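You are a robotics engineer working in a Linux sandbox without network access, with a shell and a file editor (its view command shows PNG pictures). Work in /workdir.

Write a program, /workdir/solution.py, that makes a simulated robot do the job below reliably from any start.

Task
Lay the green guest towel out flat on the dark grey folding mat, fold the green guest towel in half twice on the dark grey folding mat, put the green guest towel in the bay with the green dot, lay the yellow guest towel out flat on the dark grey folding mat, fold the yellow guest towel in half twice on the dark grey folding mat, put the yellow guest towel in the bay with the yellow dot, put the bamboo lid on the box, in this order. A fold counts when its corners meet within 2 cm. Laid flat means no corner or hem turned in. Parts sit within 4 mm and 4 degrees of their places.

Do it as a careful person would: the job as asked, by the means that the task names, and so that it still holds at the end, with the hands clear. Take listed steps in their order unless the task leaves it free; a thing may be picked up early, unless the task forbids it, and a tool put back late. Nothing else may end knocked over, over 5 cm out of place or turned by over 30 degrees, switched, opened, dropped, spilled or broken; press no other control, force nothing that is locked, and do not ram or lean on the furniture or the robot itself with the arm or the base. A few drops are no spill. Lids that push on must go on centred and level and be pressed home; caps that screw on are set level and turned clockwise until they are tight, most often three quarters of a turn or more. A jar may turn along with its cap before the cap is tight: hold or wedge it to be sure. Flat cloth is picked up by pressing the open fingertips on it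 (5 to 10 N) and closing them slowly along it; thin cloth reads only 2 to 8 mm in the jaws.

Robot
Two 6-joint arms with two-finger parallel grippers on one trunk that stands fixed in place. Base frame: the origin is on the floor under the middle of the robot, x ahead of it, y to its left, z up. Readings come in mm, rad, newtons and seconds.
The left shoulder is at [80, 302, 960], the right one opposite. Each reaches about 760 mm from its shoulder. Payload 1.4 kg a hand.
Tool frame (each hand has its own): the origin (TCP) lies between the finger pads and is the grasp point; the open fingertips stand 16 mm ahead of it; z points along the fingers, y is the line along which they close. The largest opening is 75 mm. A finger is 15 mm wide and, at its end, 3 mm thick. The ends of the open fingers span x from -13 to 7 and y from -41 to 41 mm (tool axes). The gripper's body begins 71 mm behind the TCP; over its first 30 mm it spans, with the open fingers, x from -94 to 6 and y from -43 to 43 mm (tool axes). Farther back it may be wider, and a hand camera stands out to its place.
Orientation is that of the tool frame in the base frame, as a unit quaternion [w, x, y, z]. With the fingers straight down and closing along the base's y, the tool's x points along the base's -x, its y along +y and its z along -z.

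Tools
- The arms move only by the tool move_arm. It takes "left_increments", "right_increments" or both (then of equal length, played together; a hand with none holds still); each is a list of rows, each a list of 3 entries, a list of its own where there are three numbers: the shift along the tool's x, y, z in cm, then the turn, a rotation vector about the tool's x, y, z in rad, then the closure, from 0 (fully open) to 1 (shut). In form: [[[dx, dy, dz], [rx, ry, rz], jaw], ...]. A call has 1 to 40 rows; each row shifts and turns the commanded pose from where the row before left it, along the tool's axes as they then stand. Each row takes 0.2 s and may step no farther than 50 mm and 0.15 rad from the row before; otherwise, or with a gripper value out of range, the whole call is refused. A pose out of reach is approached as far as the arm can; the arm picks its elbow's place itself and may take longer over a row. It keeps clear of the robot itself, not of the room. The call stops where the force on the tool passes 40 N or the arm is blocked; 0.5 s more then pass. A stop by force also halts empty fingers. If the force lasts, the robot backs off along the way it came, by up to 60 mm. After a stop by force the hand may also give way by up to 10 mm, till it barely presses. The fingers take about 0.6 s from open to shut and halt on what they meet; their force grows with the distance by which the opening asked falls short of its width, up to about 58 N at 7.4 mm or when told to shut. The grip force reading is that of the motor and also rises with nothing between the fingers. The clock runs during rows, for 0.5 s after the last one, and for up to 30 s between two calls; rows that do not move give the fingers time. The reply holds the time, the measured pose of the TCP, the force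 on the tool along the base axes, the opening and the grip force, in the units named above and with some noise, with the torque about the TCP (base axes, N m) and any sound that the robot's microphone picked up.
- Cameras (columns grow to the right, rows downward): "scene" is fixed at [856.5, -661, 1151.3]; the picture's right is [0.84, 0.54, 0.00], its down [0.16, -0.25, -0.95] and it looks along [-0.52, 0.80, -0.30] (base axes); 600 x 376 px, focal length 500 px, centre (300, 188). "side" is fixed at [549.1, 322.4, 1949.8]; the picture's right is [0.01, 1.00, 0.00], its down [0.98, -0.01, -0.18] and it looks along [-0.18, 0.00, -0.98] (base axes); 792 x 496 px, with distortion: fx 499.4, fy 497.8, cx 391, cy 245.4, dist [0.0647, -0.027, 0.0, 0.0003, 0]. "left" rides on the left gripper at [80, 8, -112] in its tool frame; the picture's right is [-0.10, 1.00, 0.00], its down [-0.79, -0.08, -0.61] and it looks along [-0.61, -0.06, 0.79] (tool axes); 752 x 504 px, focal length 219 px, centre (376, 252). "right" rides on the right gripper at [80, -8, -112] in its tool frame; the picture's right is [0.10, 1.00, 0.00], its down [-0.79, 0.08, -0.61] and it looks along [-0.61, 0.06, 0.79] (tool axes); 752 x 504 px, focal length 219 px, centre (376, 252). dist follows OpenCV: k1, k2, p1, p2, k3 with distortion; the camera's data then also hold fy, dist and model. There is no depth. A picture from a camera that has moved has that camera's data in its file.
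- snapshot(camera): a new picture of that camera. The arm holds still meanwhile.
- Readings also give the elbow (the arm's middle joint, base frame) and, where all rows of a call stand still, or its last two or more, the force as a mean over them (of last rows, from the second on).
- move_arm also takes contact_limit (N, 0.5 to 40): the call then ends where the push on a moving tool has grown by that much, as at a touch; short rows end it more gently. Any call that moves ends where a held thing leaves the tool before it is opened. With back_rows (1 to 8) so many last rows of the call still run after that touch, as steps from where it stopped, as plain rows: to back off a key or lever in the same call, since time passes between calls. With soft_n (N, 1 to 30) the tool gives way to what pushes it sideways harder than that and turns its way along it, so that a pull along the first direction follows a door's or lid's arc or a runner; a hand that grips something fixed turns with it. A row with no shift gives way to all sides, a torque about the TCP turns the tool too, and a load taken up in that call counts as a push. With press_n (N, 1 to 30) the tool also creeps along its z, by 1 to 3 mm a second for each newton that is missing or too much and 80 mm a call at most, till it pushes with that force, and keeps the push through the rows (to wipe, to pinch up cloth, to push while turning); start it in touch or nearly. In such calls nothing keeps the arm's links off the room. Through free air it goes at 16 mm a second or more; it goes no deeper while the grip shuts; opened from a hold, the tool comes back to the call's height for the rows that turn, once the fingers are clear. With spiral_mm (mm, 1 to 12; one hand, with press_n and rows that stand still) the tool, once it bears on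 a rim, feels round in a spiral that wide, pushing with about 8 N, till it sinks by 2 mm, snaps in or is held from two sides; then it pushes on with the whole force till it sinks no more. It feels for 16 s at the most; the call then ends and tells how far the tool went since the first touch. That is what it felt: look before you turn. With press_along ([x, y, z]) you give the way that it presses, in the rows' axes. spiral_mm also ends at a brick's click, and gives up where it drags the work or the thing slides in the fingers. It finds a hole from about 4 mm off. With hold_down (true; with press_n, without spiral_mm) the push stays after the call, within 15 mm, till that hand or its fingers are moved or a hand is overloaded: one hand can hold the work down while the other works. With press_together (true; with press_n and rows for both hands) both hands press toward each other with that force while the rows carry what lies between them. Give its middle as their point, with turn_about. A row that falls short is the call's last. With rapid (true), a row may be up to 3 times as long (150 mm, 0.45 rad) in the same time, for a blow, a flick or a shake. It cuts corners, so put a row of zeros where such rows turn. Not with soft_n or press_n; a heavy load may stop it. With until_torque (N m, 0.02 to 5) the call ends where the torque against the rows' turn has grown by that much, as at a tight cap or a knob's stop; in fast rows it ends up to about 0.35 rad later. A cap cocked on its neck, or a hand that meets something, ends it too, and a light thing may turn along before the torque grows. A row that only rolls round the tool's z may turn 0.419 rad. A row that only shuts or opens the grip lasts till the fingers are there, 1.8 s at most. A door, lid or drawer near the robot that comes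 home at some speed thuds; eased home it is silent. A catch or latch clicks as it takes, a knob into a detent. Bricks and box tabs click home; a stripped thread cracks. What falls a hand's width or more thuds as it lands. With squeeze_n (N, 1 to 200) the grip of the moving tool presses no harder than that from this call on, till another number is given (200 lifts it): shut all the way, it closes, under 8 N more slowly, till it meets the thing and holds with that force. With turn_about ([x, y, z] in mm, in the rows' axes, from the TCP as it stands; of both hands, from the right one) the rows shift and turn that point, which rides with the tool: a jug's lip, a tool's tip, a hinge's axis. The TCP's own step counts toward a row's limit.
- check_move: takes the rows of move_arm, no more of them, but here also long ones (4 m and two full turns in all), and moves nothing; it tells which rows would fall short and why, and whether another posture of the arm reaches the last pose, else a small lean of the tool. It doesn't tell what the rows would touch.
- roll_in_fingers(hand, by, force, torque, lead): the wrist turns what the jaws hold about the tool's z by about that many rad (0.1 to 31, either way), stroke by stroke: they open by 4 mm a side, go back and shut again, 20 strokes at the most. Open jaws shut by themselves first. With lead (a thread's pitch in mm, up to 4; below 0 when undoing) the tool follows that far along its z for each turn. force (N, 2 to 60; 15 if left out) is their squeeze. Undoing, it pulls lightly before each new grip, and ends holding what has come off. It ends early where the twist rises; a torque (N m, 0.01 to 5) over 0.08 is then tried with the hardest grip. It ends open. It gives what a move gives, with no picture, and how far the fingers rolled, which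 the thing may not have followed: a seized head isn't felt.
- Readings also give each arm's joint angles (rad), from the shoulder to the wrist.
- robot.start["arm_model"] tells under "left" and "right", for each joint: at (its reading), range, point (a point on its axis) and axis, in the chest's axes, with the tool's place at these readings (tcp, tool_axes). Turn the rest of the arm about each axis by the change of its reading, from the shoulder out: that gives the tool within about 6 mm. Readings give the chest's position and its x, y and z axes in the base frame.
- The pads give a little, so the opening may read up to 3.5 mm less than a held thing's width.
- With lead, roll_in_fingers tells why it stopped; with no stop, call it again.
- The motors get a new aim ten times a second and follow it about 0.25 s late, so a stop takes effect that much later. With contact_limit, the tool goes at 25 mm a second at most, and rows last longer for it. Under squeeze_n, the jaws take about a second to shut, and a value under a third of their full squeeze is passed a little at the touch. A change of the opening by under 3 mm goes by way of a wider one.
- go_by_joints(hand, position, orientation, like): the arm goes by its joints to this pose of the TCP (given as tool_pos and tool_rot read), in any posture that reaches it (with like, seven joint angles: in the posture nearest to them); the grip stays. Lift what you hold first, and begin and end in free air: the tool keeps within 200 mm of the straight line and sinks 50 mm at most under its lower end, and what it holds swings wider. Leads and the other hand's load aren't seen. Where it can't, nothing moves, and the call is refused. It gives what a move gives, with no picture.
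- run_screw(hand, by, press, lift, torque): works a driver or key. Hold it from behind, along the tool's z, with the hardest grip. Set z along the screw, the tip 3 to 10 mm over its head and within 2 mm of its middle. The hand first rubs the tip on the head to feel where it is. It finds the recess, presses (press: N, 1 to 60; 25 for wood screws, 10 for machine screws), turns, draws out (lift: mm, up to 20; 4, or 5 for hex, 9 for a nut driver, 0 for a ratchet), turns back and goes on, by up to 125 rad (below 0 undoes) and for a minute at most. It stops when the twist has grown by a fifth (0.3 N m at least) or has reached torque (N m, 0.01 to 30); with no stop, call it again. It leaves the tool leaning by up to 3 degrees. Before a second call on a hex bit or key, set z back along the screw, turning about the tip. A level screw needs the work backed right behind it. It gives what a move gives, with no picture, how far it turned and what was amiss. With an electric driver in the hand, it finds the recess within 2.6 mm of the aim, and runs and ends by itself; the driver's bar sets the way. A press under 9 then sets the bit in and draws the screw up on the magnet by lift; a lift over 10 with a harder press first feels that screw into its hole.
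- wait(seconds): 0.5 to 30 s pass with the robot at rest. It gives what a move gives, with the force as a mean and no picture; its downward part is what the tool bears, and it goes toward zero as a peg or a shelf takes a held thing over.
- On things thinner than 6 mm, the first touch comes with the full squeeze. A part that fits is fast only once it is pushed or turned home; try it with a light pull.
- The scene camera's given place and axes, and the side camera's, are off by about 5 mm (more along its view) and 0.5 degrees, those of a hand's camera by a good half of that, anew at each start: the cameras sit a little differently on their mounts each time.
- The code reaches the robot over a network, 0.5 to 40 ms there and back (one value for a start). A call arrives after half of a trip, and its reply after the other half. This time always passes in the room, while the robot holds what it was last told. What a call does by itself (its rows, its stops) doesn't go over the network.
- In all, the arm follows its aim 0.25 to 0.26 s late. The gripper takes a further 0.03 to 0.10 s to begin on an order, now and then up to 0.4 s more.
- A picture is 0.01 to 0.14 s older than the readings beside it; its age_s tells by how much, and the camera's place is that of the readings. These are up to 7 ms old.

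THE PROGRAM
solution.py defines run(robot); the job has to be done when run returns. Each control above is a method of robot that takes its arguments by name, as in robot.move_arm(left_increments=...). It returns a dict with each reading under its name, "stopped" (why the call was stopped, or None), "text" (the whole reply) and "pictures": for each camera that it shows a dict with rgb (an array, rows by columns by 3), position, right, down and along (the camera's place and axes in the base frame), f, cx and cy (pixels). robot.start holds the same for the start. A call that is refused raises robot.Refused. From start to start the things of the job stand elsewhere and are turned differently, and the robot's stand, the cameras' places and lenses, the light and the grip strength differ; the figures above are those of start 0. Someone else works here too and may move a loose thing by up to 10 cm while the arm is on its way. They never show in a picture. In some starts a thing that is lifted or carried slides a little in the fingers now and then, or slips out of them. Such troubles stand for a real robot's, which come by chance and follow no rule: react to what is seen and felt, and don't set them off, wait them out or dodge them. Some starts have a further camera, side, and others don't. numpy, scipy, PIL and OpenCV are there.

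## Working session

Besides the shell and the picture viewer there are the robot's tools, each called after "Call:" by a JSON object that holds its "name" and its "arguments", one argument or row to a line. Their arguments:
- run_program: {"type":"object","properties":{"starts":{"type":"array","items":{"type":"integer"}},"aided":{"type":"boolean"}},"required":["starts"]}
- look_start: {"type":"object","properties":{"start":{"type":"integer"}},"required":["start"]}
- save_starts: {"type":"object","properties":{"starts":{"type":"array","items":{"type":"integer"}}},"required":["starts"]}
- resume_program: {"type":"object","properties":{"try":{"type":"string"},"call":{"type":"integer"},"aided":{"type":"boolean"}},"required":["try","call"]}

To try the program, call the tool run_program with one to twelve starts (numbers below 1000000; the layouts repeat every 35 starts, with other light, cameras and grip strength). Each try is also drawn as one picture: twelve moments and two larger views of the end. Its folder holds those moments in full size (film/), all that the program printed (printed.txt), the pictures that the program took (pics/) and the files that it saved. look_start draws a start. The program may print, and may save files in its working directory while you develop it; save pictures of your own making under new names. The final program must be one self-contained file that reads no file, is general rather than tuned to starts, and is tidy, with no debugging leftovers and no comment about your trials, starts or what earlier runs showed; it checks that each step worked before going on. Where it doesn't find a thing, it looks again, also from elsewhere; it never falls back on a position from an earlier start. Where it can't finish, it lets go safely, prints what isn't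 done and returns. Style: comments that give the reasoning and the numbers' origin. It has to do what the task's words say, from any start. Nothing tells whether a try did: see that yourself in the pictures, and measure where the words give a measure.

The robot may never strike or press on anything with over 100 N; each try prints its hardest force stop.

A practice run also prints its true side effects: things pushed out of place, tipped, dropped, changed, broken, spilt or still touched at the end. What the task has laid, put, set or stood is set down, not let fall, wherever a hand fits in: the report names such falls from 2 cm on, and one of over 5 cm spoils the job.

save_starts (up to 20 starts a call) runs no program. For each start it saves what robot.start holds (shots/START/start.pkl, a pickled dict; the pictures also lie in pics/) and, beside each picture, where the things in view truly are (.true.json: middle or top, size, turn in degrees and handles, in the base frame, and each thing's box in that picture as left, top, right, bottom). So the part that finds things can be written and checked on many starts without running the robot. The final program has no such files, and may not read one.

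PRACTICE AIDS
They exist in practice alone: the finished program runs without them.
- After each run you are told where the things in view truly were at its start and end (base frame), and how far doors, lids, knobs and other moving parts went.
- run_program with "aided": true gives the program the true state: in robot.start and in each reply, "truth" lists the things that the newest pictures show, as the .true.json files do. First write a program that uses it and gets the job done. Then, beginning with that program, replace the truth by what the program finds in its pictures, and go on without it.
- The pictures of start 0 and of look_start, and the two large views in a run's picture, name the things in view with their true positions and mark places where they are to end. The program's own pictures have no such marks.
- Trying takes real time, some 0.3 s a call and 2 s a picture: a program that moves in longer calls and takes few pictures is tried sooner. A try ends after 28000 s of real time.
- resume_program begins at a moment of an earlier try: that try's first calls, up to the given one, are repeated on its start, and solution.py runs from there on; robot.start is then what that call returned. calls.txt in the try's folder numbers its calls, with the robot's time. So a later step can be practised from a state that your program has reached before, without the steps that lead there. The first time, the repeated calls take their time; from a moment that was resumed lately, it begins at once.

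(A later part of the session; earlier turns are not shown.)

```bash
cd /workdir; cut -c1-200 runs/040_start12/log.txt; echo; cut -c1-180 runs/040_start16/log.txt | head -150
```

```text
[51/18.2] LID #19 score 1.01 doubt 0.49
[51/18.2]    est-true [0.1, 1.4] -0.41 lid-box [-3.0, -703.0] 0.0 z [740.0, 775.0] tilt 0 box [5.0, 360.0]
[51/18.2] mat [-1.0, -1.0] 0.0 work [-40.0, 45.0] 0 towel box [-0.5, 2.0] -0.0 lid [0.1, 1.4] -0.41 fits [194, 184, 109, 127, 147, 185, 113, 141, 206, 180]
[51/18.2]    work [-40.0, 105.0]
[60/22.4] ROOM #23 yellow area 0.54 depth 59.98
[100/36.9] ROOM #37 yellow area 0.53 depth 0.0
[113/42.1] SHAPE 1 #45 green area 0.44 PART open 0.44 top 792 at [69, 76]
[113/42.1]    choice 0.04 c1:8 c2:37
[197/57.6]    weak [(9.0, 58.5), (7.5, 7.5)]
[205/58.7]    weak [(9.0, 59.2), (7.5, 7.6)]
[212/59.9]    weak [(9.0, 58.8), (7.5, 7.2)]
[220/61.0]    pinch ('l', 9.0, 58.9) ('r', 7.5, 7.2)
[257/66.1]    taut 142.34 169.09 1.0
[316/76.7] SHAPE 2 #67 green area 0.50 whole open 0.48 top 803 at [-55, 0]
[316/76.7]    choice 0.21 c2:39 h0:77
[379/91.0]    weak [(5.0, 39.3), (7.0, 7.5)]
[386/92.2]    weak [(5.0, 39.7), (7.0, 7.7)]
[392/93.3]    weak [(5.0, 39.5), (7.0, 7.6)]
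[398/94.5]    pinch ('l', 5.0, 40.1) ('r', 7.0, 7.8)
[441/100.6]    taut 136.35 164.09 -1.0
[489/112.5] SHAPE 3 #88 green area 0.54 whole open 0.51 top 793 at [70, 33]
[489/112.5]    choice 0.47 c1:31 c2:34
[533/131.0] #94 L 8 [396, 65, 765] F [-0.0, -0.0, 6.7] w 9.2 1.2 R 8 [557, -2, 765] F [-0.2, -0.5, 8.6] w 9.0 0.7 stopped in row 5 (right hand): the held thing left the tool; the commanded pose is now
[537/132.1]    closing a move ended early: stopped in row 5 (right hand): the held thing left the tool; the commanded pose is now the measured one
[548/134.8]    pinch ('l', 4.0, 59.3) ('r', 4.5, 36.6)
[575/140.9]    taut 186.84 209.96 1.0
[611/150.6] SHAPE 4 #108 green area 1.03 whole open 0.96 top 749 far-left-near-right [257, 247, 246, 256] diag 351 361 at [9, -11]
[630/159.9] SHAPE 5 #118 green area 1.05 whole open 1.0 top 747 far-left-near-right [257, 250, 257, 258] diag 361 362 at [7, -13]
[687/178.5]    pinch ('l', 4.2, 59.3) ('r', 4.5, 38.8)
[691/178.5]    pinched: corners along closing line [103, -98, -100, 101] miss [-1, 1] [-1, -3]
[739/190.4] FOLD1 #139 green size [131.4, 254.1] excess 3.26 area 0.538 yaw 0
[739/190.4]    F1 n [0, 2, -4, 2] e [130, 126, -129, -127] z [8, 3, 3, 7] xy 259 3d 259 0.5 763
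[783/206.7]    pinch ('l', 4.5, 48.4)
[783/206.7]    end left way -1 flap 38.46 moved 3.79 z 9.49
[818/214.1]    end left way -1 flap 38.46 moved 187.18 z 27.13
[834/221.0] FOLD2 #161 green size [136.2, 133.0] excess 6.0 area 0.290 yaw 0
[834/221.0]    F2 n [-5, -2, 1, 6] e [-10, 22, -9, -3] z [28, 27, 3, 6] xy 32 3d 39 0.27 784
[841/224.2] BOX #165 score 0.99 doubt 0.76 moved [0.4, 1.0] est-true [-0.2, 3.0]
[841/224.2]    stow 0.0 [0.0, 0.0, -1.0] [0.0, 0.0, -1.0]
[883/235.8]    pinch ('l', 14.5, 53.1)
[923/239.8]    over bay #173 n [10, 3, -9, -5] e [-12, 22, -8, -3] z [135, 129, 93, 100] xy 35 3d 48 0.15 911
[976/250.7]    stowed #182 n [-4, -4, -7, 15] e [-14, 22, -7, 0] z [38, 38, 9, 22] xy 36 3d 41 0.27 783
[976/250.7]    off bay [5.2, -3.4]
[976/250.7]    work [-40.0, 45.0]
[988/256.5] SHAPE 6 #190 yellow area 0.53 PART open 0.52 top 788 at [-26, -180]
[988/256.5]    choice 0.52 c3:32 c2:33
[991/256.5]    refused 9.92
[995/256.5]    refused 17.07
[1021/268.9]    pinch ('l', 4.0, 59.0) ('r', 4.0, 58.7)
[1053/276.8]    taut 198.78 232.53 -1.0
[1085/288.1] SHAPE 7 #217 yellow area 0.91 whole open 0.87 top 774 at [12, -7]
[1085/288.1]    choice 0.54 c1:29 c0:35
[1112/300.3]    pinch ('l', 4.0, 59.7) ('r', 3.8, 58.6)
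[1137/306.7]    taut 218.44 256.33 1.0
[1160/316.4] SHAPE 8 #238 yellow area 1.01 whole open 0.97 top 756 far-left-near-right [258, 243, 244, 253] diag 354 352 at [12, -1]
[1177/326.1] SHAPE 9 #248 yellow area 1.05 whole open 0.99 top 747 far-left-near-right [256, 253, 254, 255] diag 357 363 at [7, 2]
[1210/345.8]    pinch ('l', 4.2, 59.1) ('r', 4.2, 50.6)
[1213/345.8]    pinched: corners along closing line [-102, -98, 102, 101] miss [-1, 2] [0, -1]
[1242/357.3] FOLD1 #271 yellow size [127.5, 254.8] excess 2.53 area 0.524 yaw 0
[1242/357.3]    F1 n [-3, -1, 3, 1] e [-128, 130, 128, -129] z [3, 4, 9, 9] xy 259 3d 259 0.5 764
[1277/372.6]    pinch ('r', 6.5, 37.4)
[1277/372.6]    end right way 1 flap 38.48 moved 3.4 z 10.34
[1292/377.4]    end right way 1 flap 38.48 moved 189.84 z 27.95
[1311/384.2] FOLD2 #290 yellow size [131.8, 132.4] excess 4.76 area 0.281 yaw 2
[1311/384.2]    F2 n [-2, 0, 5, -3] e [-18, 7, 4, 7] z [23, 5, 9, 25] xy 25 3d 31 0.27 789
[1317/387.1] BOX #294 score 0.78 doubt 0.76 moved [0.1, -0.1] est-true [-0.0, 2.9]
[1317/387.1]    stow 0.0 [0.0, 0.0, -1.0] [0.0, 0.0, -1.0]
[1360/400.4] #299 L 8 [439, 53, 769] F [-0.2, 0.6, 6.8] w 27.0 7.2 stopped in row 4 (left hand): the held thing left the tool; the commanded pose is now the measured one
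[1367/401.8]    closing a move ended early: stopped in row 4 (left hand): the held thing left the tool; the commanded pose is now the measured one
[1384/404.5]    pinch ('l', 11.8, 55.6)
[1407/408.0]    over bay #304 n [4, -12, -7, 16] e [-11, -2, 6, 7] z [112, 68, 84, 114] xy 29 3d 55 0.15 923
[1456/420.2]    stowed #315 n [10, -19, -5, 14] e [-14, 1, 4, 9] z [28, 13, 9, 32] xy 34 3d 39 0.26 801
[1456/420.2]    off bay [4.0, -8.3]
[1464/424.9] LID #321 score 0.85 doubt 0.85
[1464/424.9]    est-true [-1.7, 1.3] -0.42 lid-box [-3.0, -703.0] 0.0 z [740.0, 775.0] tilt 0 box [5.0, 360.0]
[1479/434.9]    knob 23.8
[1496/444.5]    hand [418.6, -2.0, 808.5] F [0.0, 1.0, -1.9] w 23.8
[1496/444.5]    est-true [44.0, 318.9] 0.26 lid-box [-44.0, -316.0] 0.0 z [775.0, 810.0] tilt 0 box [5.0, 360.0]
[1501/447.4]    hand [420.2, -0.6, 787.5] F [-0.6, -0.5, -2.1] w 23.8
[1501/447.4]    est-true [43.0, 317.9] 0.26 lid-box [-43.0, -315.0] 0.0 z [754.0, 790.0] tilt 0 box [5.0, 360.0]
[1505/449.3]    hand [419.7, -2.1, 773.1] F [1.0, 0.2, 0.9] w 23.8
[1505/449.3]    est-true [44.0, 318.9] -0.74 lid-box [-44.0, -316.0] 1.0 z [740.0, 775.0] tilt 0 box [5.0, 360.0]
[1515/455.3] LID #354 score 0.82 doubt 0.88
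[1515/455.3]    est-true [0.4, 1.3] -0.34 lid-box [-44.0, -316.0] 1.0 z [740.0, 775.0] tilt 0 box [5.0, 360.0]
[1523/458.9] BOX #358 score 0.78 doubt 0.75 moved [0.4, -0.0] est-true [0.3, 2.8]
[1538/471.0]    knob 23.8
[1541/473.1] #370 L 5 [424, 10, 810] F [-3.2, 0.7, -0.3] w 0.0 45.4 stopped in row 3 (left hand): the held thing left the tool; the commanded pose is now the measured one
[1542/474.1]    trouble a move ended early: stopped in row 3 (left hand): the held thing left the tool; the commanded pose is now the measured one
[1551/480.5] LID #379 score 0.89 doubt 0.86
[1551/480.5]    est-true [0.1, 1.2] -0.47 lid-box [-49.0, -312.0] 1.0 z [740.0, 775.0] tilt 0 box [5.0, 360.0]
[1560/485.5] BOX #383 score 0.78 doubt 0.76 moved [-0.1, -0.1] est-true [0.3, 2.8]
[1574/496.4]    knob 23.8
[1593/507.4]    hand [463.8, 317.2, 858.2] F [0.0, -1.0, -2.3] w 23.8
[1593/507.4]    est-true [0.3, 0.8] 0.28 lid-box [0.0, 2.0] 0.0 z [823.0, 859.0] tilt 0 box [5.0, 360.0]
[1602/511.8]    hand [464.8, 316.4, 834.5] F [0.0, 0.2, -2.3] w 23.8
[1602/511.8]    est-true [-0.7, 0.8] 0.28 lid-box [1.0, 2.0] 0.0 z [800.0, 836.0] tilt 0 box [5.0, 360.0]
[1608/513.6]    hand [463.7, 316.8, 819.0] F [2.3, -0.5, 12.1] w 23.8
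[1608/513.6]    est-true [0.3, 2.8] 0.28 lid-box [0.0, 0.0] 0.0 z [787.0, 822.0] tilt 0 box [5.0, 360.0]
[1626/526.9]    pressed -3.01 -3.64
[1633/530.5] LID #430 score 0.97 doubt 0.82
[1633/530.5]    est-true [-1.8, 0.8] -0.05 lid-box [0.0, 0.0] 0.0 z [787.0, 822.0] tilt 0 box [5.0, 360.0]

[50/17.8] LID #19 score 1.02 doubt 0.5
[50/17.8]    est-true [0.7, 1.7] -0.45 lid-box [-16.0, -697.0] -3.0 z [740.0, 775.0] tilt 0 box [5.0, 360.0]
[50/17.8] mat [3.0, -1.0] 0.0 work [-40.0, 105.0] 0 towel box [-0.3, 1.8] 0.04 lid [0.7, 1.7] -0.45 fits [217, 212, 90, 171, 191, 190, 100, 113, 186, 215]
[50/17.8]    work [-40.0, 105.0]
[66/24.6] ROOM #27 yellow area 0.43 depth 10.0
[73/27.5] SHAPE 1 #31 green area 0.41 whole open 0.41 top 794 at [87, 30]
[73/27.5]    choice 0.13 c3:21 h2:75
[136/42.6]    pinch ('l', 5.3, 37.7) ('r', 5.1, 49.8)
[176/48.3]    taut 147.67 170.18 -1.0
[238/60.9] SHAPE 2 #49 green area 0.86 whole open 0.83 top 774 far-left-near-right [238, 190, 253, 230] diag 306 338 at [57, -15]
[272/72.3] SHAPE 3 #60 green area 1.06 whole open 1.0 top 748 far-left-near-right [257, 251, 253, 256] diag 363 356 at [85, 4]
[322/87.1]    pinch ('l', 5.8, 46.9) ('r', 5.6, 45.4)
[327/87.1]    pinched: corners along closing line [-100, -103, 102, 104] miss [-1, 1] [-2, 0]
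[394/98.1] FOLD1 #83 green size [121.8, 234.9] excess 23.63 area 0.524 yaw -5
[394/98.1]    F1 n [-15, 6, 17, -8] e [126, -126, -127, 128] z [7, 5, 12, 13] xy 256 3d 256 0.5 765
[394/98.1]    trouble the first fold is not even
[398/100.7]    work [-40.0, 105.0]
[410/105.0] ROOM #93 yellow area 0.43 depth 9.98
[417/107.9] SHAPE 4 #97 green area 0.53 whole open 0.5 top 765 at [-4, 7]
[417/107.9]    choice 0.57 c1:23 c0:21
[448/116.6] #104 L 8 [455, 48, 768] F [-0.8, -0.5, 9.6] w 9.9 0.2 R 8 [459, -127, 765] F [-1.2, -0.2, 9.2] w 8.2 12.3 stopped in row 5 (left hand): the held thing left the tool; th
[458/118.1]    closing a move ended early: stopped in row 5 (left hand): the held thing left the tool; the commanded pose is now the measured one
[472/120.8]    pinch ('l', 3.5, 59.8) ('r', 5.6, 59.8)
[498/126.5]    taut 203.62 239.86 -1.0
[533/137.1] SHAPE 5 #119 green area 0.52 whole open 0.51 top 781 at [60, -13]
[533/137.1]    choice 0.11 c3:29 h1:57
[595/154.3]    pinch ('l', 4.0, 56.7) ('r', 3.8, 60.0)
[619/159.2]    taut 171.78 200.48 -1.0
[682/172.6] SHAPE 6 #143 green area 0.81 whole open 0.79 top 770 at [62, -43]
[682/172.6]    choice 0.24 c0:31 h1:58
[714/183.4]    pinch ('l', 4.0, 46.4) ('r', 4.5, 43.6)
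[737/188.4]    taut 170.01 194.21 1.0
[777/198.9] SHAPE 7 #162 green area 0.97 whole open 0.93 top 765 far-left-near-right [251, 252, 228, 248] diag 342 350 at [-20, -27]
[805/210.0] SHAPE 8 #173 green area 1.03 whole open 0.99 top 759 far-left-near-right [251, 253, 256, 256] diag 365 353 at [-25, -33]
[829/219.9] SHAPE 9 #183 green area 1.04 whole open 0.99 top 758 far-left-near-right [254, 255, 259, 257] diag 362 364 at [-24, -36]
[851/230.7] SHAPE 10 #193 green area 1.05 whole open 0.99 top 747 far-left-near-right [259, 258, 256, 252] diag 361 365 at [-3, -12]
[900/250.1]    pinch ('l', 5.8, 46.2) ('r', 6.1, 39.8)
[903/250.1]    pinched: corners along closing line [-104, -99, 105, 101] miss [-1, 2] [0, -2]
[945/262.1] FOLD1 #216 green size [125.7, 236.6] excess 21.47 area 0.519 yaw -3
[945/262.1]    F1 n [-13, 7, 14, -8] e [130, -129, -129, 128] z [5, 3, 11, 9] xy 260 3d 260 0.5 767
[945/262.1]    trouble the first fold is not even
[947/264.8]    work [-40.0, 105.0]
[956/269.1] ROOM #226 yellow area 0.43 depth 2.5
[962/272.1] SHAPE 11 #230 green area 0.52 whole open 0.5 top 767 at [0, 12]
[962/272.1]    choice 0.43 c1:23 c0:25
[1018/287.1]    weak [(7.5, 41.5), (8.6, 9.6)]
[1023/288.2]    weak [(7.5, 40.5), (8.6, 9.5)]
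[1028/289.4]    weak [(7.5, 40.4), (8.6, 8.9)]
[1033/290.5]    pinch ('l', 7.5, 40.9) ('r', 8.6, 9.8)
[1063/296.2]    taut 204.77 239.0 -1.0
[1109/310.7] SHAPE 12 #252 green area 0.48 whole open 0.45 top 769 at [71, -11]
[1109/310.7]    choice 0.23 c1:26 c0:25
[1138/321.6]    pinch ('l', 9.0, 43.3) ('r', 7.8, 47.2)
[1156/326.5]    taut 183.58 214.4 -1.0
[1188/336.5] SHAPE 13 #271 green area 0.43 whole open 0.39 top 779 at [70, 0]
[1188/336.5]    choice 0.12 c0:30 h1:55
[1215/347.8]    pinch ('l', 8.6, 48.6) ('r', 8.8, 59.6)
[1234/352.8]    taut 149.69 185.85 -1.0
[1266/363.5] SHAPE 14 #291 green area 0.43 whole open 0.41 top 777 at [97, -20]
[1266/363.5]    choice 0.05 c1:82
[1286/372.9]    pinch ('r', 7.0, 37.0)
[1339/384.6] SHAPE 15 #305 green area 0.50 whole open 0.49 top 786 at [-37, -43]
[1339/384.6]    choice 0.2 c3:32 h1:64
[1341/384.6]    refused 17.3
[1408/400.7]    pinch ('l', 4.0, 59.7) ('r', 7.8, 47.7)
[1446/406.5]    taut 143.79 176.81 -1.0
[1501/418.9] SHAPE 16 #331 green area 0.48 whole open 0.48 top 784 at [89, -25]
[1501/418.9]    choice 0.07 c0:36
[1532/429.1]    pinch ('r', 7.2, 54.1)
[1580/440.5] SHAPE 17 #345 green area 0.53 whole open 0.51 top 777 at [-42, -30]
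[1580/440.5]    choice 0.03 c1:80
[1601/449.2]    pinch ('r', 7.7, 35.9)
[1645/461.5] SHAPE 18 #359 green area 0.35 whole open 0.35 top 786 at [-80, -86]
[1645/461.5]    choice 0.07 c0:21 h1:73
[1656/466.9] #364 L 5 [432, -88, 765] F [2.2, -1.9, 12.4] w 54.7 0.0 R 5 [331, -172, 766] F [-6.0, -5.7, 19.1] w 54.6 0.1 right hand out of reach, approached as far as the arm can:
[1661/467.8]    pinch ('l', 54.7, 0.2) ('r', 54.6, 0.1)
[1661/467.8]    trouble a move ended early: out of reach
[1668/469.5] #367 L 5 [434, -83, 768] F [1.4, -3.6, 1.5] w 55.0 0.6 R 5 [331, -172, 766] F [-4.7, -4.3, 19.6] w 54.6 0.0 right hand out of reach, approached as far as the arm can: 
[1680/472.9] SHAPE 19 #372 green area 0.38 whole open 0.37 top 780 at [-86, -86]
[1680/472.9]    choice 0.05 c0:22 h1:81
[1748/492.1]    pinch ('l', 4.2, 56.5) ('r', 9.1, 55.3)
[1778/498.0]    taut 148.35 179.46 -1.0
[1822/509.0] SHAPE 20 #394 green area 0.45 whole open 0.4 top 776 at [90, -62]
[1822/509.0]    choice 0.21 c3:28 c2:35
[1877/527.4]    weak [(3.7, 59.4), (7.8, 8.4)]
[1882/528.5]    weak [(3.7, 60.4), (7.8, 8.4)]
[1886/529.7]    weak [(3.7, 59.6), (7.8, 8.9)]
[1891/530.8]    pinch ('l', 3.7, 59.7) ('r', 7.8, 7.8)
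[1930/539.1]    taut 269.65 297.55 1.0
[1975/550.8] SHAPE 21 #428 green area 0.77 PART open 0.76 top 764 at [-24, 8]
[1975/550.8]    choice 0.26 c1:31
[2012/563.6]    pinch ('r', 3.8, 60.3)
[2056/576.5] SHAPE 22 #447 green area 0.48 whole open 0.47 top 772 at [-36, -37]
[2056/576.5]    choice 0.2 c3:29 h0:30
[2056/576.5]    choice 0.08 c3:29
[2098/594.6]    pinch ('r', 4.2, 51.6)
[2139/606.7] SHAPE 23 #466 green area 0.77 whole open 0.74 top 763 at [-55, -24]
[2139/606.7]    choice 0.15 c0:28 h3:53
[2142/606.7]    refused 13.86
[2144/606.7]    refused 30.02
[2234/630.5]    pinch ('l', 3.5, 60.0) ('r', 4.6, 60.1)
[2260/635.4]    taut 173.97 202.39 1.0
[2312/646.9] SHAPE 24 #495 green area 0.82 whole open 0.78 top 767 at [-45, 0]
[2312/646.9]    choice 0.63 c2:43 h3:78
[2326/653.2] #500 L 1 [480, -94, 785] F [5.2, -5.4, -0.9] w 54.7 0.0 R 1 [314, -129, 775] F [-0.2, 0.3, -0.4] w 54.7 0.0 right hand out of reach, approached as far as the arm can: 
[2327/654.1]    pinch ('l', 54.7, 0.1) ('r', 54.7, 0.0)
[2327/654.1]    trouble a move ended early: out of reach
[2340/659.7] SHAPE 25 #507 green area 0.82 whole open 0.78 top 765 at [-45, 0]
[2340/659.7]    choice 0.56 c1:31 c0:35
[2392/677.6]    pinch ('l', 3.8, 60.1) ('r', 4.5, 51.7)
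[2437/684.7]    taut 196.95 234.26 1.0
[2488/694.5] SHAPE 26 #528 green area 0.99 whole open 0.95 top 774 far-left-near-right [259, 261, 252, 247] diag 357 364 at [0, -3]
[2524/705.3] SHAPE 27 #539 green area 1.00 whole open 0.96 top 774 far-left-near-right [258, 259, 249, 255] diag 360 363 at [-1, -4]
[2608/725.4]    pinch ('l', 4.3, 59.6) ('r', 4.6, 39.9)
[2611/725.4]    pinched: corners along closing line [-108, -102, 95, 90] miss [-4, 2] [1, 0]
[2642/737.3] FOLD1 #562 green size [129.7, 249.7] excess 4.22 area 0.526 yaw 2
[2642/737.3]    F1 n [6, 6, 6, -17] e [-126, 129, 124, -127] z [21, 6, 15, 33] xy 256 3d 258 0.5 773
[2689/753.7]    weak [(8.2, 12.0)]
[2694/754.8]    weak [(8.2, 11.5)]
[2697/756.0]    weak [(8.2, 11.5)]
[2700/757.1]    pinch ('r', 8.2, 11.8)
[2700/757.1]    end right way 1 flap 38.52 moved -1.17 z 10.68
[2716/762.2]    end right way 1 flap 38.52 moved 179.15 z 28.69
[2730/769.0] FOLD2 #585 green size [97.9, 79.7] excess 51.11 area 0.176 yaw 3
[2730/769.0]    F2 n [5, 3, 8, -16] e [-14, 10, -3, 7] z [23, 6, 11, 17] xy 30 3d 30 0.28 771
[2730/769.0]    trouble the second fold is not even
[2732/772.0]    work [-40.0, 105.0]
[2737/774.5] ROOM #591 yellow area 0.38 depth 243.73
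[2766/788.7] ROOM #603 yellow area 0.35 depth 168.45
[2797/801.7] ROOM #614 yellow area 0.36 depth 109.68
[2828/815.0] ROOM #625 yellow area 0.36 depth 44.94
[2858/828.0] SHAPE 28 #636 green area 0.21 whole open 0.28 top 773 at [-5, -153]
[2858/828.0]    choice 0.03 c0:13 h0:118
[2899/840.2]    pinch ('l', 6.7, 43.8) ('r', 12.5, 51.6)
[2929/845.8]    taut 106.84 138.23 -1.0
[2997/863.5] SHAPE 29 #660 green area 0.25 whole open 0.28 top 813 at [97, -21]
[2997/863.5]    choice 0.07 c0:111 h1:32
[3052/879.8]    pinch ('l', 15.8, 57.9) ('r', 3.7, 59.9)
[3097/887.7]    taut 166.58 196.71 -1.0
[3142/899.4] SHAPE 30 #684 green area 0.29 whole open 0.31 top 813 at [122, -1]
[3142/899.4]    choice 0.14 c1:38 h3:39
[3177/910.5]    pinch ('l', 9.1, 60.3) ('r', 3.5, 60.2)
[3216/917.0]    taut 157.95 181.82 1.0
[3267/927.7] SHAPE 31 #704 green area 0.31 whole open 0.3 top 798 at [-93, 37]
[3267/927.7]    choice 0.03 c3:43
[3303/938.2]    pinch ('l', 9.4, 59.5)
[3357/949.4] SHAPE 32 #719 green area 0.38 whole open 0.35 top 807 at [-22, 59]
[3357/949.4]    choice 0.13 c3:34 c1:29
[3397/961.7]    pinch ('l', 8.3, 59.9) ('r', 6.4, 39.4)
[3437/968.6]    taut 169.9 194.96 1.0
```

```bash
cd /workdir; ls; ls src; wc -l src/*.py dev.py; ls runs | tail -5
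```

```text
__pycache__
dev.py
errfit.py
ex2.py
f2.py
first.py
kin.py
loc.py
mock.py
mont.py
pics
runs
seq.py
shots
show.py
solution.py
src
src_031
start0
summ.py
t1.py
t2.py
t3.py
t4.py
t5.py
t_mat.py
top.py
view
vis.py
a_base.py
b_cam.py
c_clear.py
d_find.py
e_cloth.py
f_look.py
g_flat.py
h_fold.py
i_pack.py
j_job.py
   239 src/a_base.py
   205 src/b_cam.py
   235 src/c_clear.py
   123 src/d_find.py
   151 src/e_cloth.py
   175 src/f_look.py
   377 src/g_flat.py
   131 src/h_fold.py
   189 src/i_pack.py
    41 src/j_job.py
   109 dev.py
  1975 total
037_start15
038_start15
039_start15
040_start12
040_start16
```

```bash
cd /workdir; cat src/a_base.py src/b_cam.py
```

```text
import contextlib
import copy
import itertools

import cv2
import numpy as np
from scipy import ndimage
from scipy.spatial.transform import Rotation

UP = np.array([0.0, 0.0, 1.0])
FINGERS_DOWN = np.diag([-1.0, 1.0, -1.0])
HANDS = ("left", "right")
COLOURS = ("green", "yellow")

TABLE = 740.0                   # height of the work top; the calibration absorbs what it is off by
MAT = (185.0, 255.0)            # half depth and half width of the folding mat
TOWEL = 250.0                   # side of a guest towel
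TIP = 18.0                      # the TCP stands this far over a surface that the fingertips touch
OPEN = 75.0                     # largest opening of the jaws
PINCH_PUSH = 7.5                # N, the middle of the 5 to 10 N that picks up cloth
CASE = (173.0, 88.0)            # half length and half width of the box and of its lid
BAY = 85.0                      # from the middle of the box to that of a bay
BOX_FLOOR, BOX_TOP = TABLE + 6, TABLE + 55
BOX_SEEN = TABLE + 35           # the height at which views of the box's walls agree best
WALL = 8.0                      # thickness of the box's walls
PLUG, PLATE, KNOB = 8.0, 5.0, 22.0      # heights of the lid's parts, from below
SEAT = BOX_TOP - TABLE - PLUG           # how far the lid is over the table when it sits on the box


class Trouble(Exception):
    """A step could not be done; the text says which."""


class Snag(Trouble):
    """A towel clings to a finger of this arm."""

    def __init__(self, arm):
        super().__init__(f"the towel clings to the {arm.name} hand")
        self.arm = arm


def vec(*values):
    return np.array(values, float)


def at(point, z):
    """The point over (or under) this one at height z."""
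    return vec(point[0], point[1], z)


def unit(v):
    return v / max(np.linalg.norm(v), 1e-9)


def dist(a, b):
    """Distance in the plane of the table."""
    return float(np.hypot(a[0] - b[0], a[1] - b[1]))


def bearing(v):
    return float(np.arctan2(v[1], v[0]))


def heading(angle):
    return vec(np.cos(angle), np.sin(angle), 0)


def wrap(angle, period=2 * np.pi):
    return (angle + period / 2) % period - period / 2


def rot(rotvec):
    return cv2.Rodrigues(np.asarray(rotvec, float))[0]


def rotvec(matrix):
    return Rotation.from_matrix(matrix).as_rotvec()


def facing(yaw, lean=0.0):
    """Fingers down and the camera looking along yaw; with lean the fingers point that way as well."""
    return rot(UP * yaw) @ rot([0, -lean, 0]) @ FINGERS_DOWN


def tipped(R, toward, angle):
    """R with the fingers swung from straight down toward a level direction."""
    return rot(np.cross(toward, UP) * angle) @ R


def nudged(p, R, change):
    """The pose after a small shift (change[:3]) and turn (change[3:]), both in base axes."""
    return p + change[:3], rot(change[3:]) @ R


# ---------------------------------------------------------------------------------------------
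# Arms
# ---------------------------------------------------------------------------------------------

class Arm:
    """One arm: its reach, what it was last told, and how far its readings are from the truth.

    Link lengths and joint ranges are those of robot.start["arm_model"].
    """

    UPPER, FORE, FORE_RISE, WRIST = 264.0, 252.2, 0.240, 74.0
    WRIST_TO_TCP = vec(44.0, 0, 166.3)
    CAMERA = vec(80.0, 0, -112.0)
    STIFFNESS = vec(80, 80, 80, 10, 10, 10) * 1000.0      # N mm per rad, from pressing on the table
    # Spread of the unknown errors: joint zeros, sag under the arm's weight, the arm's foot (which also
    # takes up the error of the first estimate of the mat), and the camera's mount.
    SPREAD = np.r_[[0.02, 0.03, 0.03, 0.04, 0.04, 0.04], [0.002, 0.002, 0.01, 0.01],
                   [12, 12, 4, 0.008, 0.008, 0.025], [2.5, 2.5, 2.5, 0.004, 0.004, 0.004]]

    def __init__(self, name, reply):
        self.name = name
        self.side = 1 if name == "left" else -1
        self.foot = vec(60, 300 * self.side, 919)
        self.information = np.diag(self.SPREAD ** -2)
        self.errors = np.zeros(len(self.SPREAD))
        self.read(reply)
        self.jaw = 1 - self.width / OPEN
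        self.resync()

    def read(self, reply):
        w, x, y, z = reply[self.name + "_tool_rot"]
        self.reading = vec(*reply[self.name + "_tool_pos"]), Rotation.from_quat([x, y, z, w]).as_matrix()
        self.width, self.squeeze = reply[self.name + "_grip_width"], reply[self.name + "_grip_force"]
        self.force = vec(*reply.get(self.name + "_mean force", reply[self.name + "_wrist_force"]))

    def resync(self):
        """Take the measured pose as the commanded one, as the robot does after a stop."""
        self.command = self.reading
        self.goal = self.pose
        self.push = 0.0
        self.trim = np.zeros(6)         # added to the commands to make up for the joints' friction

    def chain(self, p, R):
        """Joint points, joint axes, and the room (rad) left to the nearest joint limit; negative if out of reach."""
        wrist = p - R @ self.WRIST_TO_TCP
        out = unit(at(wrist - self.foot, 0))
        across = vec(-out[1], out[0], 0)
        z = R[:, 2]
        pitch = np.arctan2(-z[2], z @ out)
        ahead = out * np.cos(pitch) - UP * np.sin(pitch)
        over = out * np.sin(pitch) + UP * np.cos(pitch)
        shoulder = at(self.foot, 960) + 20 * out
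        hinge = wrist - self.WRIST * ahead
        span = hinge - shoulder
        length = np.linalg.norm(span)
        cos_bend = (length ** 2 - self.UPPER ** 2 - self.FORE ** 2) / (2 * self.UPPER * self.FORE)
        bend = np.arccos(np.clip(cos_bend, -1, 1))
        lean = np.arctan2(span @ out, span[2]) - np.arctan2(self.FORE * np.sin(bend),
                                                            self.UPPER + self.FORE * np.cos(bend))
        elbow = shoulder + self.UPPER * (out * np.sin(lean) + UP * np.cos(lean))
        flex = pitch - (lean + bend + self.FORE_RISE - np.pi / 2)
        roll = np.arctan2(R[:, 1] @ over, -R[:, 0] @ over)
        # The elbow is kept 0.3 rad short of straight, where the arm could no longer follow.
        room = min(bend - 0.3 - 4 * max(cos_bend - 1, 0), 2.8 - bend, 1.536 - abs(flex), 2.059 - abs(roll),
                   2.059 - lean, 1.536 - abs(np.arcsin(np.clip(z @ across, -1, 1))))
        points = np.array([self.foot, shoulder, elbow, hinge, wrist, wrist])
        return points, np.array([UP, across, across, across, over, z]), room

    def jacobian(self, p, R):
        points, axes, _ = self.chain(p, R)
        return np.vstack([np.cross(axes, p - points).T, axes.T]), points, axes

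    def error_terms(self, p, R):
        """How each unknown error moves the tool (all but the last six) and its camera (all of them)."""
        J, points, axes = self.jacobian(p, R)
        # Rough link masses (kg): they only give the sag its shape, its size is fitted.
        centres = np.array([points[1:3].mean(0), points[2:4].mean(0), points[3], (points[5] + p) / 2])
        weights = -9.81e-3 * np.outer([1.3, 1.0, 0.85, 0.7], UP)
        load = [np.cross(centres[j - 1:] - points[j], weights[j - 1:]).sum(0) @ axes[j] for j in range(1, 5)]
        foot = np.eye(6)
        foot[:3, 3:] = np.cross(np.eye(3), p - self.foot).T
        mount = np.kron(np.eye(2), R)
        mount[:3, 3:] = np.cross(R @ self.CAMERA, R.T).T
        return np.hstack([J, J[:, 1:5] * load, foot, mount])

    def tool_error(self, p, R):
        return self.error_terms(p, R)[:, :-6] @ self.errors[:-6]

    @property
    def pose(self):
        """Where the tool truly is."""
        return nudged(*self.reading, self.tool_error(*self.reading))

    @property
    def tip(self):
        """The point between the fingertips."""
        p, R = self.pose
        return p + TIP * R[:, 2]

    def give(self):
        """By how many mm the hand gives way for each newton that pushes it up."""
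        return float((self.jacobian(*self.reading)[0][2] ** 2 / self.STIFFNESS).sum())

    def as_read(self, p, R):
        """What the readings say when the tool truly is at this pose."""
        rough = nudged(p, R, -self.tool_error(p, R))
        return nudged(p, R, -self.tool_error(*rough))

    def learn(self, terms, change, information):
        """Kalman update with one measured error of the camera's pose."""
        weight = np.linalg.inv(np.linalg.inv(information) + np.diag(vec(0.6, 0.6, 0.6, 0.002, 0.002, 0.002) ** 2))
        self.information = self.information + terms.T @ weight @ terms
        self.errors = self.errors + np.linalg.solve(self.information,
                                                    terms.T @ weight @ (change - terms @ self.errors))

    def outward(self, p):
        return bearing(p[:2] - self.foot[:2])

    def leaned(self, p, R, room=0.1):
        """R, leaned outward (or a little inward) no more than it takes to reach p."""
        error = self.tool_error(p, R)
        for angle in sorted(np.arange(-16, 57) * 0.025, key=abs):
            leaning = tipped(R, heading(self.outward(p)), angle)
            if self.chain(*nudged(p, leaning, -error))[2] >= room:
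                return leaning
        raise Trouble(f"the {self.name} hand cannot reach {np.round(p)}")

    def nearer(self, p, lean):
        """p, drawn toward the shoulder until the hand reaches it with no more than this lean."""
        R = facing(self.outward(p), lean)
        while self.chain(p, R)[2] < 0.15 and dist(p, self.foot) > 300:
            p = p - 10 * heading(self.outward(p))
        return p

    def downward(self, p, yaw=None, lean=0.0):
        """facing(yaw, lean), by default away from the shoulder, and leaned further if p is out of reach."""
        return self.leaned(p, facing(self.outward(p) if yaw is None else yaw, lean))

    def command_for(self, p, R, push):
        """The command that brings the tool to this pose and has it bear down there with push (N)."""
        p, R = nudged(*self.as_read(p, R), self.trim)
        if push:
            J = self.jacobian(p, R)[0]
            p, R = nudged(p, R, J @ (-push * J[2] / self.STIFFNESS))
        return p, R


# ---------------------------------------------------------------------------------------------
# Pictures
# ---------------------------------------------------------------------------------------------

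class View:
    """A picture and the camera that took it. log holds the logarithm of the colours: ratios of
    colours, which shading leaves alone, are differences there. Pixels hidden by the hand are NaN."""

    def __init__(self, picture):
        self.p = vec(*picture["position"])
        self.R = Rotation.from_matrix(np.array([picture["right"], picture["down"], picture["along"]]).T).as_matrix()
        self.focal = vec(picture["f"], picture.get("fy", picture["f"]))
        self.centre = vec(picture["cx"], picture["cy"]) - 0.5
        self.distortion = picture.get("dist")
        self.log = np.log(np.asarray(picture["rgb"], np.float32)[..., :3] + 4)

    def pixels(self, points):
        c = (points - self.p) @ self.R
        u = c[..., :2] / np.maximum(c[..., 2:], 1e-3)
        if self.distortion is not None:
            k1, k2, _, _, k3 = self.distortion        # the tangential terms stay below a tenth of a pixel
            r = np.minimum((u * u).sum(-1, keepdims=True), 1.5)
            u = u * (1 + r * (k1 + r * (k2 + r * k3)))
        return np.clip(u * self.focal + self.centre, -9000, 9000)

    def sample(self, pixels):
        """Log colours at an (n, m, 2) array of pixels."""
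        pixels = pixels.astype(np.float32)
        return cv2.remap(self.log, pixels[..., 0], pixels[..., 1], cv2.INTER_LINEAR, borderValue=(np.nan,) * 3)

    def moved(self, change, pivot):
        """The same picture with the camera shifted, and turned about pivot."""
        other = copy.copy(self)
        turn = rot(change[3:])
        other.p, other.R = pivot + turn @ (self.p - pivot) + change[:3], turn @ self.R
        return other

    def hide(self, hulls):
        """Blank the convex bodies with these corner points."""
        mask = np.zeros(self.log.shape[:2], np.uint8)
        for points in hulls:
            points = points[(points - self.p) @ self.R[:, 2] > 5]
            if len(points) > 2:
                cv2.fillConvexPoly(mask, cv2.convexHull(self.pixels(points).astype(np.int32)), 1)
        self.log[cv2.dilate(mask, np.ones((9, 9), np.uint8)) > 0] = np.nan

    def without(self, blocks):
        other = copy.copy(self)
        other.log = self.log.copy()
        other.hide([block.corners() for block in blocks])
        return other


def hand_hulls(p, R, width):
    """Corner points of the two wedge-shaped fingers and of the gripper's body."""
    wedge = vec((7, -1, 18), (-13, -1, 18), (7, 5, 18), (-13, 5, 18), (8, -1, -71), (8, 26, -60),
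                (8, 26, -75), (-94, 26, -60), (-94, -1, -60)) + (0, width / 2, 0)
    body = vec(*[(x, y, z) for x in (8, -94) for y in (-46, 46) for z in (-62, -135)])
    return [points @ R.T + p for points in (wedge, wedge * (1, -1, 1), body)]


def ramp(values, low, high):
    """0 up to low, 1 from high on; low may be the greater."""
    return np.clip((values - low) / (high - low), 0, 1)


def tints(colours):
    """Lightness, and how much greener and bluer than red. Against the mat, the table is (0.5, 0.13, 0.16),
    the green towel (0, 0.22, 0), the yellow one (0.25, -0.17, -0.77) and bamboo (0.4, -0.23, -0.7)."""
    return colours.mean(-1), colours[..., 1] - colours[..., 0], colours[..., 2] - colours[..., 0]


def bamboo(colours):
    """1 for bamboo (and the yellow towel), 0 for grey, blue, green and red."""
    return ramp(colours[..., 1] - colours[..., 2], 0.03, 0.45) * ramp(tints(colours)[1], 0.2, 0.05)


def green(colours):
    _, greener, bluer = tints(colours)
    return ramp(np.minimum(greener, greener - bluer), 0.02, 0.21)


class Outline:
    """Straight edges of a known thing, sampled every 10 mm, each with the kind of edge it is."""

    def __init__(self, lines):
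        samples = []
        for a, b, kind in lines:
            a, b = vec(*a), vec(*b)
            count = max(1, int(np.linalg.norm(b - a) / 10))
            samples += [(a + (b - a) * (k + 0.5) / count, unit(b - a), kind) for k in range(count)]
        self.points, self.along, self.kinds = (np.array(column) for column in zip(*samples))

    def placed(self, p, R):
        other = copy.copy(self)
        other.points, other.along = self.points @ R.T + p, self.along @ R.T
        return other


def rectangle(half_x, half_y, z, kind):
    """Anticlockwise, so that the outside lies to the right of each edge."""
    corners = [(-half_x, -half_y, z), (half_x, -half_y, z), (half_x, half_y, z), (-half_x, half_y, z)]
    return [(corners[k - 1], corners[k], kind) for k in range(4)]


MAT_EDGE, MAT_LINE, BAMBOO_EDGE = range(3)
MAT_OUTLINE = Outline(rectangle(*MAT, 0, MAT_EDGE)
                      + [((t * MAT[0], 15 - MAT[1], 0), (t * MAT[0], MAT[1] - 15, 0), MAT_LINE) for t in (-.5, 0, .5)]
                      + [((15 - MAT[0], t * MAT[1], 0), (MAT[0] - 15, t * MAT[1], 0), MAT_LINE) for t in (-.5, 0, .5)])


def edge_strength(profiles, kinds):
    """How much each place along each profile (inside to outside) looks like its kind of edge; 1 is a clear one."""
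    def shifted(k):
        return profiles[:, 4 + k:profiles.shape[1] - 4 + k]

    def light(k):
        return shifted(k).mean(2)

    inside, outside = (shifted(-2) + shifted(-3)) / 2, (shifted(2) + shifted(3)) / 2
    change = outside - inside
    bluer, greener = change[..., 2] - change[..., 0], change[..., 1] - change[..., 0]
    grey = (np.abs(inside[..., 2] - inside[..., 0] - 0.05) < 0.25) & \
           (np.abs(inside[..., 1] - (inside[..., 0] + inside[..., 2]) / 2) < 0.12)
    # The table is lighter than the mat and some 0.15 bluer; the printed lines are a tenth lighter.
    border = (light(1) - light(-1)) / 0.2 * grey * np.clip((bluer - 0.02) / 0.06, 0, 1) * \
             (bluer < 0.45) * (greener > 0.02) * (greener < 0.35)
    line = (light(0) - np.maximum(inside.mean(2), outside.mean(2))) / 0.06 * grey * (np.abs(change).max(2) < 0.1)
    rim = (bamboo(shifted(-1)) - bamboo(shifted(1))) * 1.5 * (bamboo(inside) > 0.6) * (bamboo(outside) < 0.4)
    return np.maximum(np.nan_to_num(np.choose(kinds[:, None], [border, line, rim])), 0)


def edge_search(view, outline, pivot, reach):
    """Edge strengths up to reach pixels to either side of each sample, and how a change of the camera moves it."""
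    u = view.pixels(outline.points)
    rows, columns = view.log.shape[:2]
    seen = ((outline.points - view.p) @ view.R[:, 2] > 40) & (u > -reach).all(1) & (u < (columns + reach, rows + reach)).all(1)
    if seen.sum() < 5:
        return None
    points, along, u = outline.points[seen], outline.along[seen], u[seen]
    tangent = view.pixels(points + 5 * along) - view.pixels(points - 5 * along)
    normal = tangent[:, ::-1] * (-1, 1) / np.maximum(np.linalg.norm(tangent, axis=1), 1e-6)[:, None]
    normal[((view.pixels(points + np.cross(along, UP)) - u) * normal).sum(1) < 0] *= -1
    across = np.arange(-reach - 4, reach + 5)
    grid = (u[:, None, None] + normal[:, None, None] * across[:, None, None]
            + tangent[:, None, None] * np.linspace(-0.5, 0.5, 7)[:, None])
    profiles = view.sample(grid.reshape(len(u), -1, 2)).reshape(len(u), len(across), 7, 3).mean(2)
    slopes = np.stack([((view.moved(d, pivot).pixels(points) - u) * normal).sum(1) / d.sum()
                       for d in np.diag([0.1] * 3 + [1e-3] * 3)], 1)
    return edge_strength(profiles, outline.kinds[seen]), slopes, outline.kinds[seen]


def align(view, outline, pivot, expected, covariance):
    """The change of the camera's pose that lays the outline onto its edges in the picture.

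    Random changes drawn from the prior are scored first, in ever narrower windows, then a robust least
    squares fit finishes. Returns the change, its information matrix and the number of samples that fit.
    """
    prior, root = np.linalg.inv(covariance), np.linalg.cholesky(covariance)
    draws = np.random.default_rng(0).normal(size=(3000, 6)) @ root.T
    draws[0] = 0
    change = expected.copy()
    for reach, share, blur in ((60, 1.0, 4), (30, 0.45, 2), (14, 0.2, 1)):
        found = edge_search(view.moved(change, pivot), outline, pivot + change[:3], reach)
        if found is None:
            return expected, prior, 0
        strength, slopes, kinds = found
        strength = np.minimum(strength, 1) * np.where(kinds == MAT_LINE, 0.4, 1)[:, None]
        strength = ndimage.gaussian_filter1d(ndimage.maximum_filter1d(strength, 2 * blur + 1, axis=1), blur / 1.5, axis=1)
        places = np.clip(np.rint(share * draws @ slopes.T + reach).astype(int), 0, 2 * reach)
        off = change + share * draws - expected
        scores = strength[np.arange(len(strength)), places].sum(1) - 0.5 * ((off @ prior) * off).sum(1)
        change = change + share * draws[scores.argmax()]
    for reach in (7, 4, 3, 3):
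        found = edge_search(view.moved(change, pivot), outline, pivot + change[:3], reach)
        if found is None:
            return expected, prior, 0
        strength, slopes, _ = found
        k = strength[:, 1:-1].argmax(1) + 1
        before, peak, after = (strength[np.arange(len(k)), k + j] for j in (-1, 0, 1))
        offsets = k - reach + np.clip((before - after) / np.minimum(2 * (before + after - 2 * peak), -1e-6), -0.5, 0.5)
        trust = np.minimum(peak, 1) * (peak > 0.35) * (peak >= np.maximum(before, after))
        step = np.zeros(6)
        for _ in range(8):
            misses = offsets - slopes @ step
            weights = trust / (1 + (5 * misses / reach) ** 2) / 0.7 ** 2        # an edge is good to 0.7 px
            information = slopes.T @ (slopes * weights[:, None])
            step = np.linalg.solve(information + prior, slopes.T @ (weights * offsets) - prior @ (change - expected))
        change = np.r_[change[:3] + step[:3], rotvec(rot(step[3:]) @ rot(change[3:]))]
    return change, information + 1e-3 * prior, int(((trust > 0) & (np.abs(misses) < 1)).sum())


def placed_view(arm, view, mat):
    """The arm's view with its camera placed truly; what it shows of the mat also refines the arm's errors."""
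    pivot = arm.reading[0]
    terms = arm.error_terms(*arm.reading)
    change = terms @ arm.errors
    covariance = terms @ np.linalg.inv(arm.information) @ terms.T + np.diag(vec(1.5, 1.5, 1.5, .005, .005, .005) ** 2)
    fitted, information, view.fits = align(view, MAT_OUTLINE.placed(mat.p, mat.R), pivot, change, covariance)
    if view.fits >= 40:
        change = fitted
        arm.learn(terms, fitted, information)
    return view.moved(change, pivot)
```

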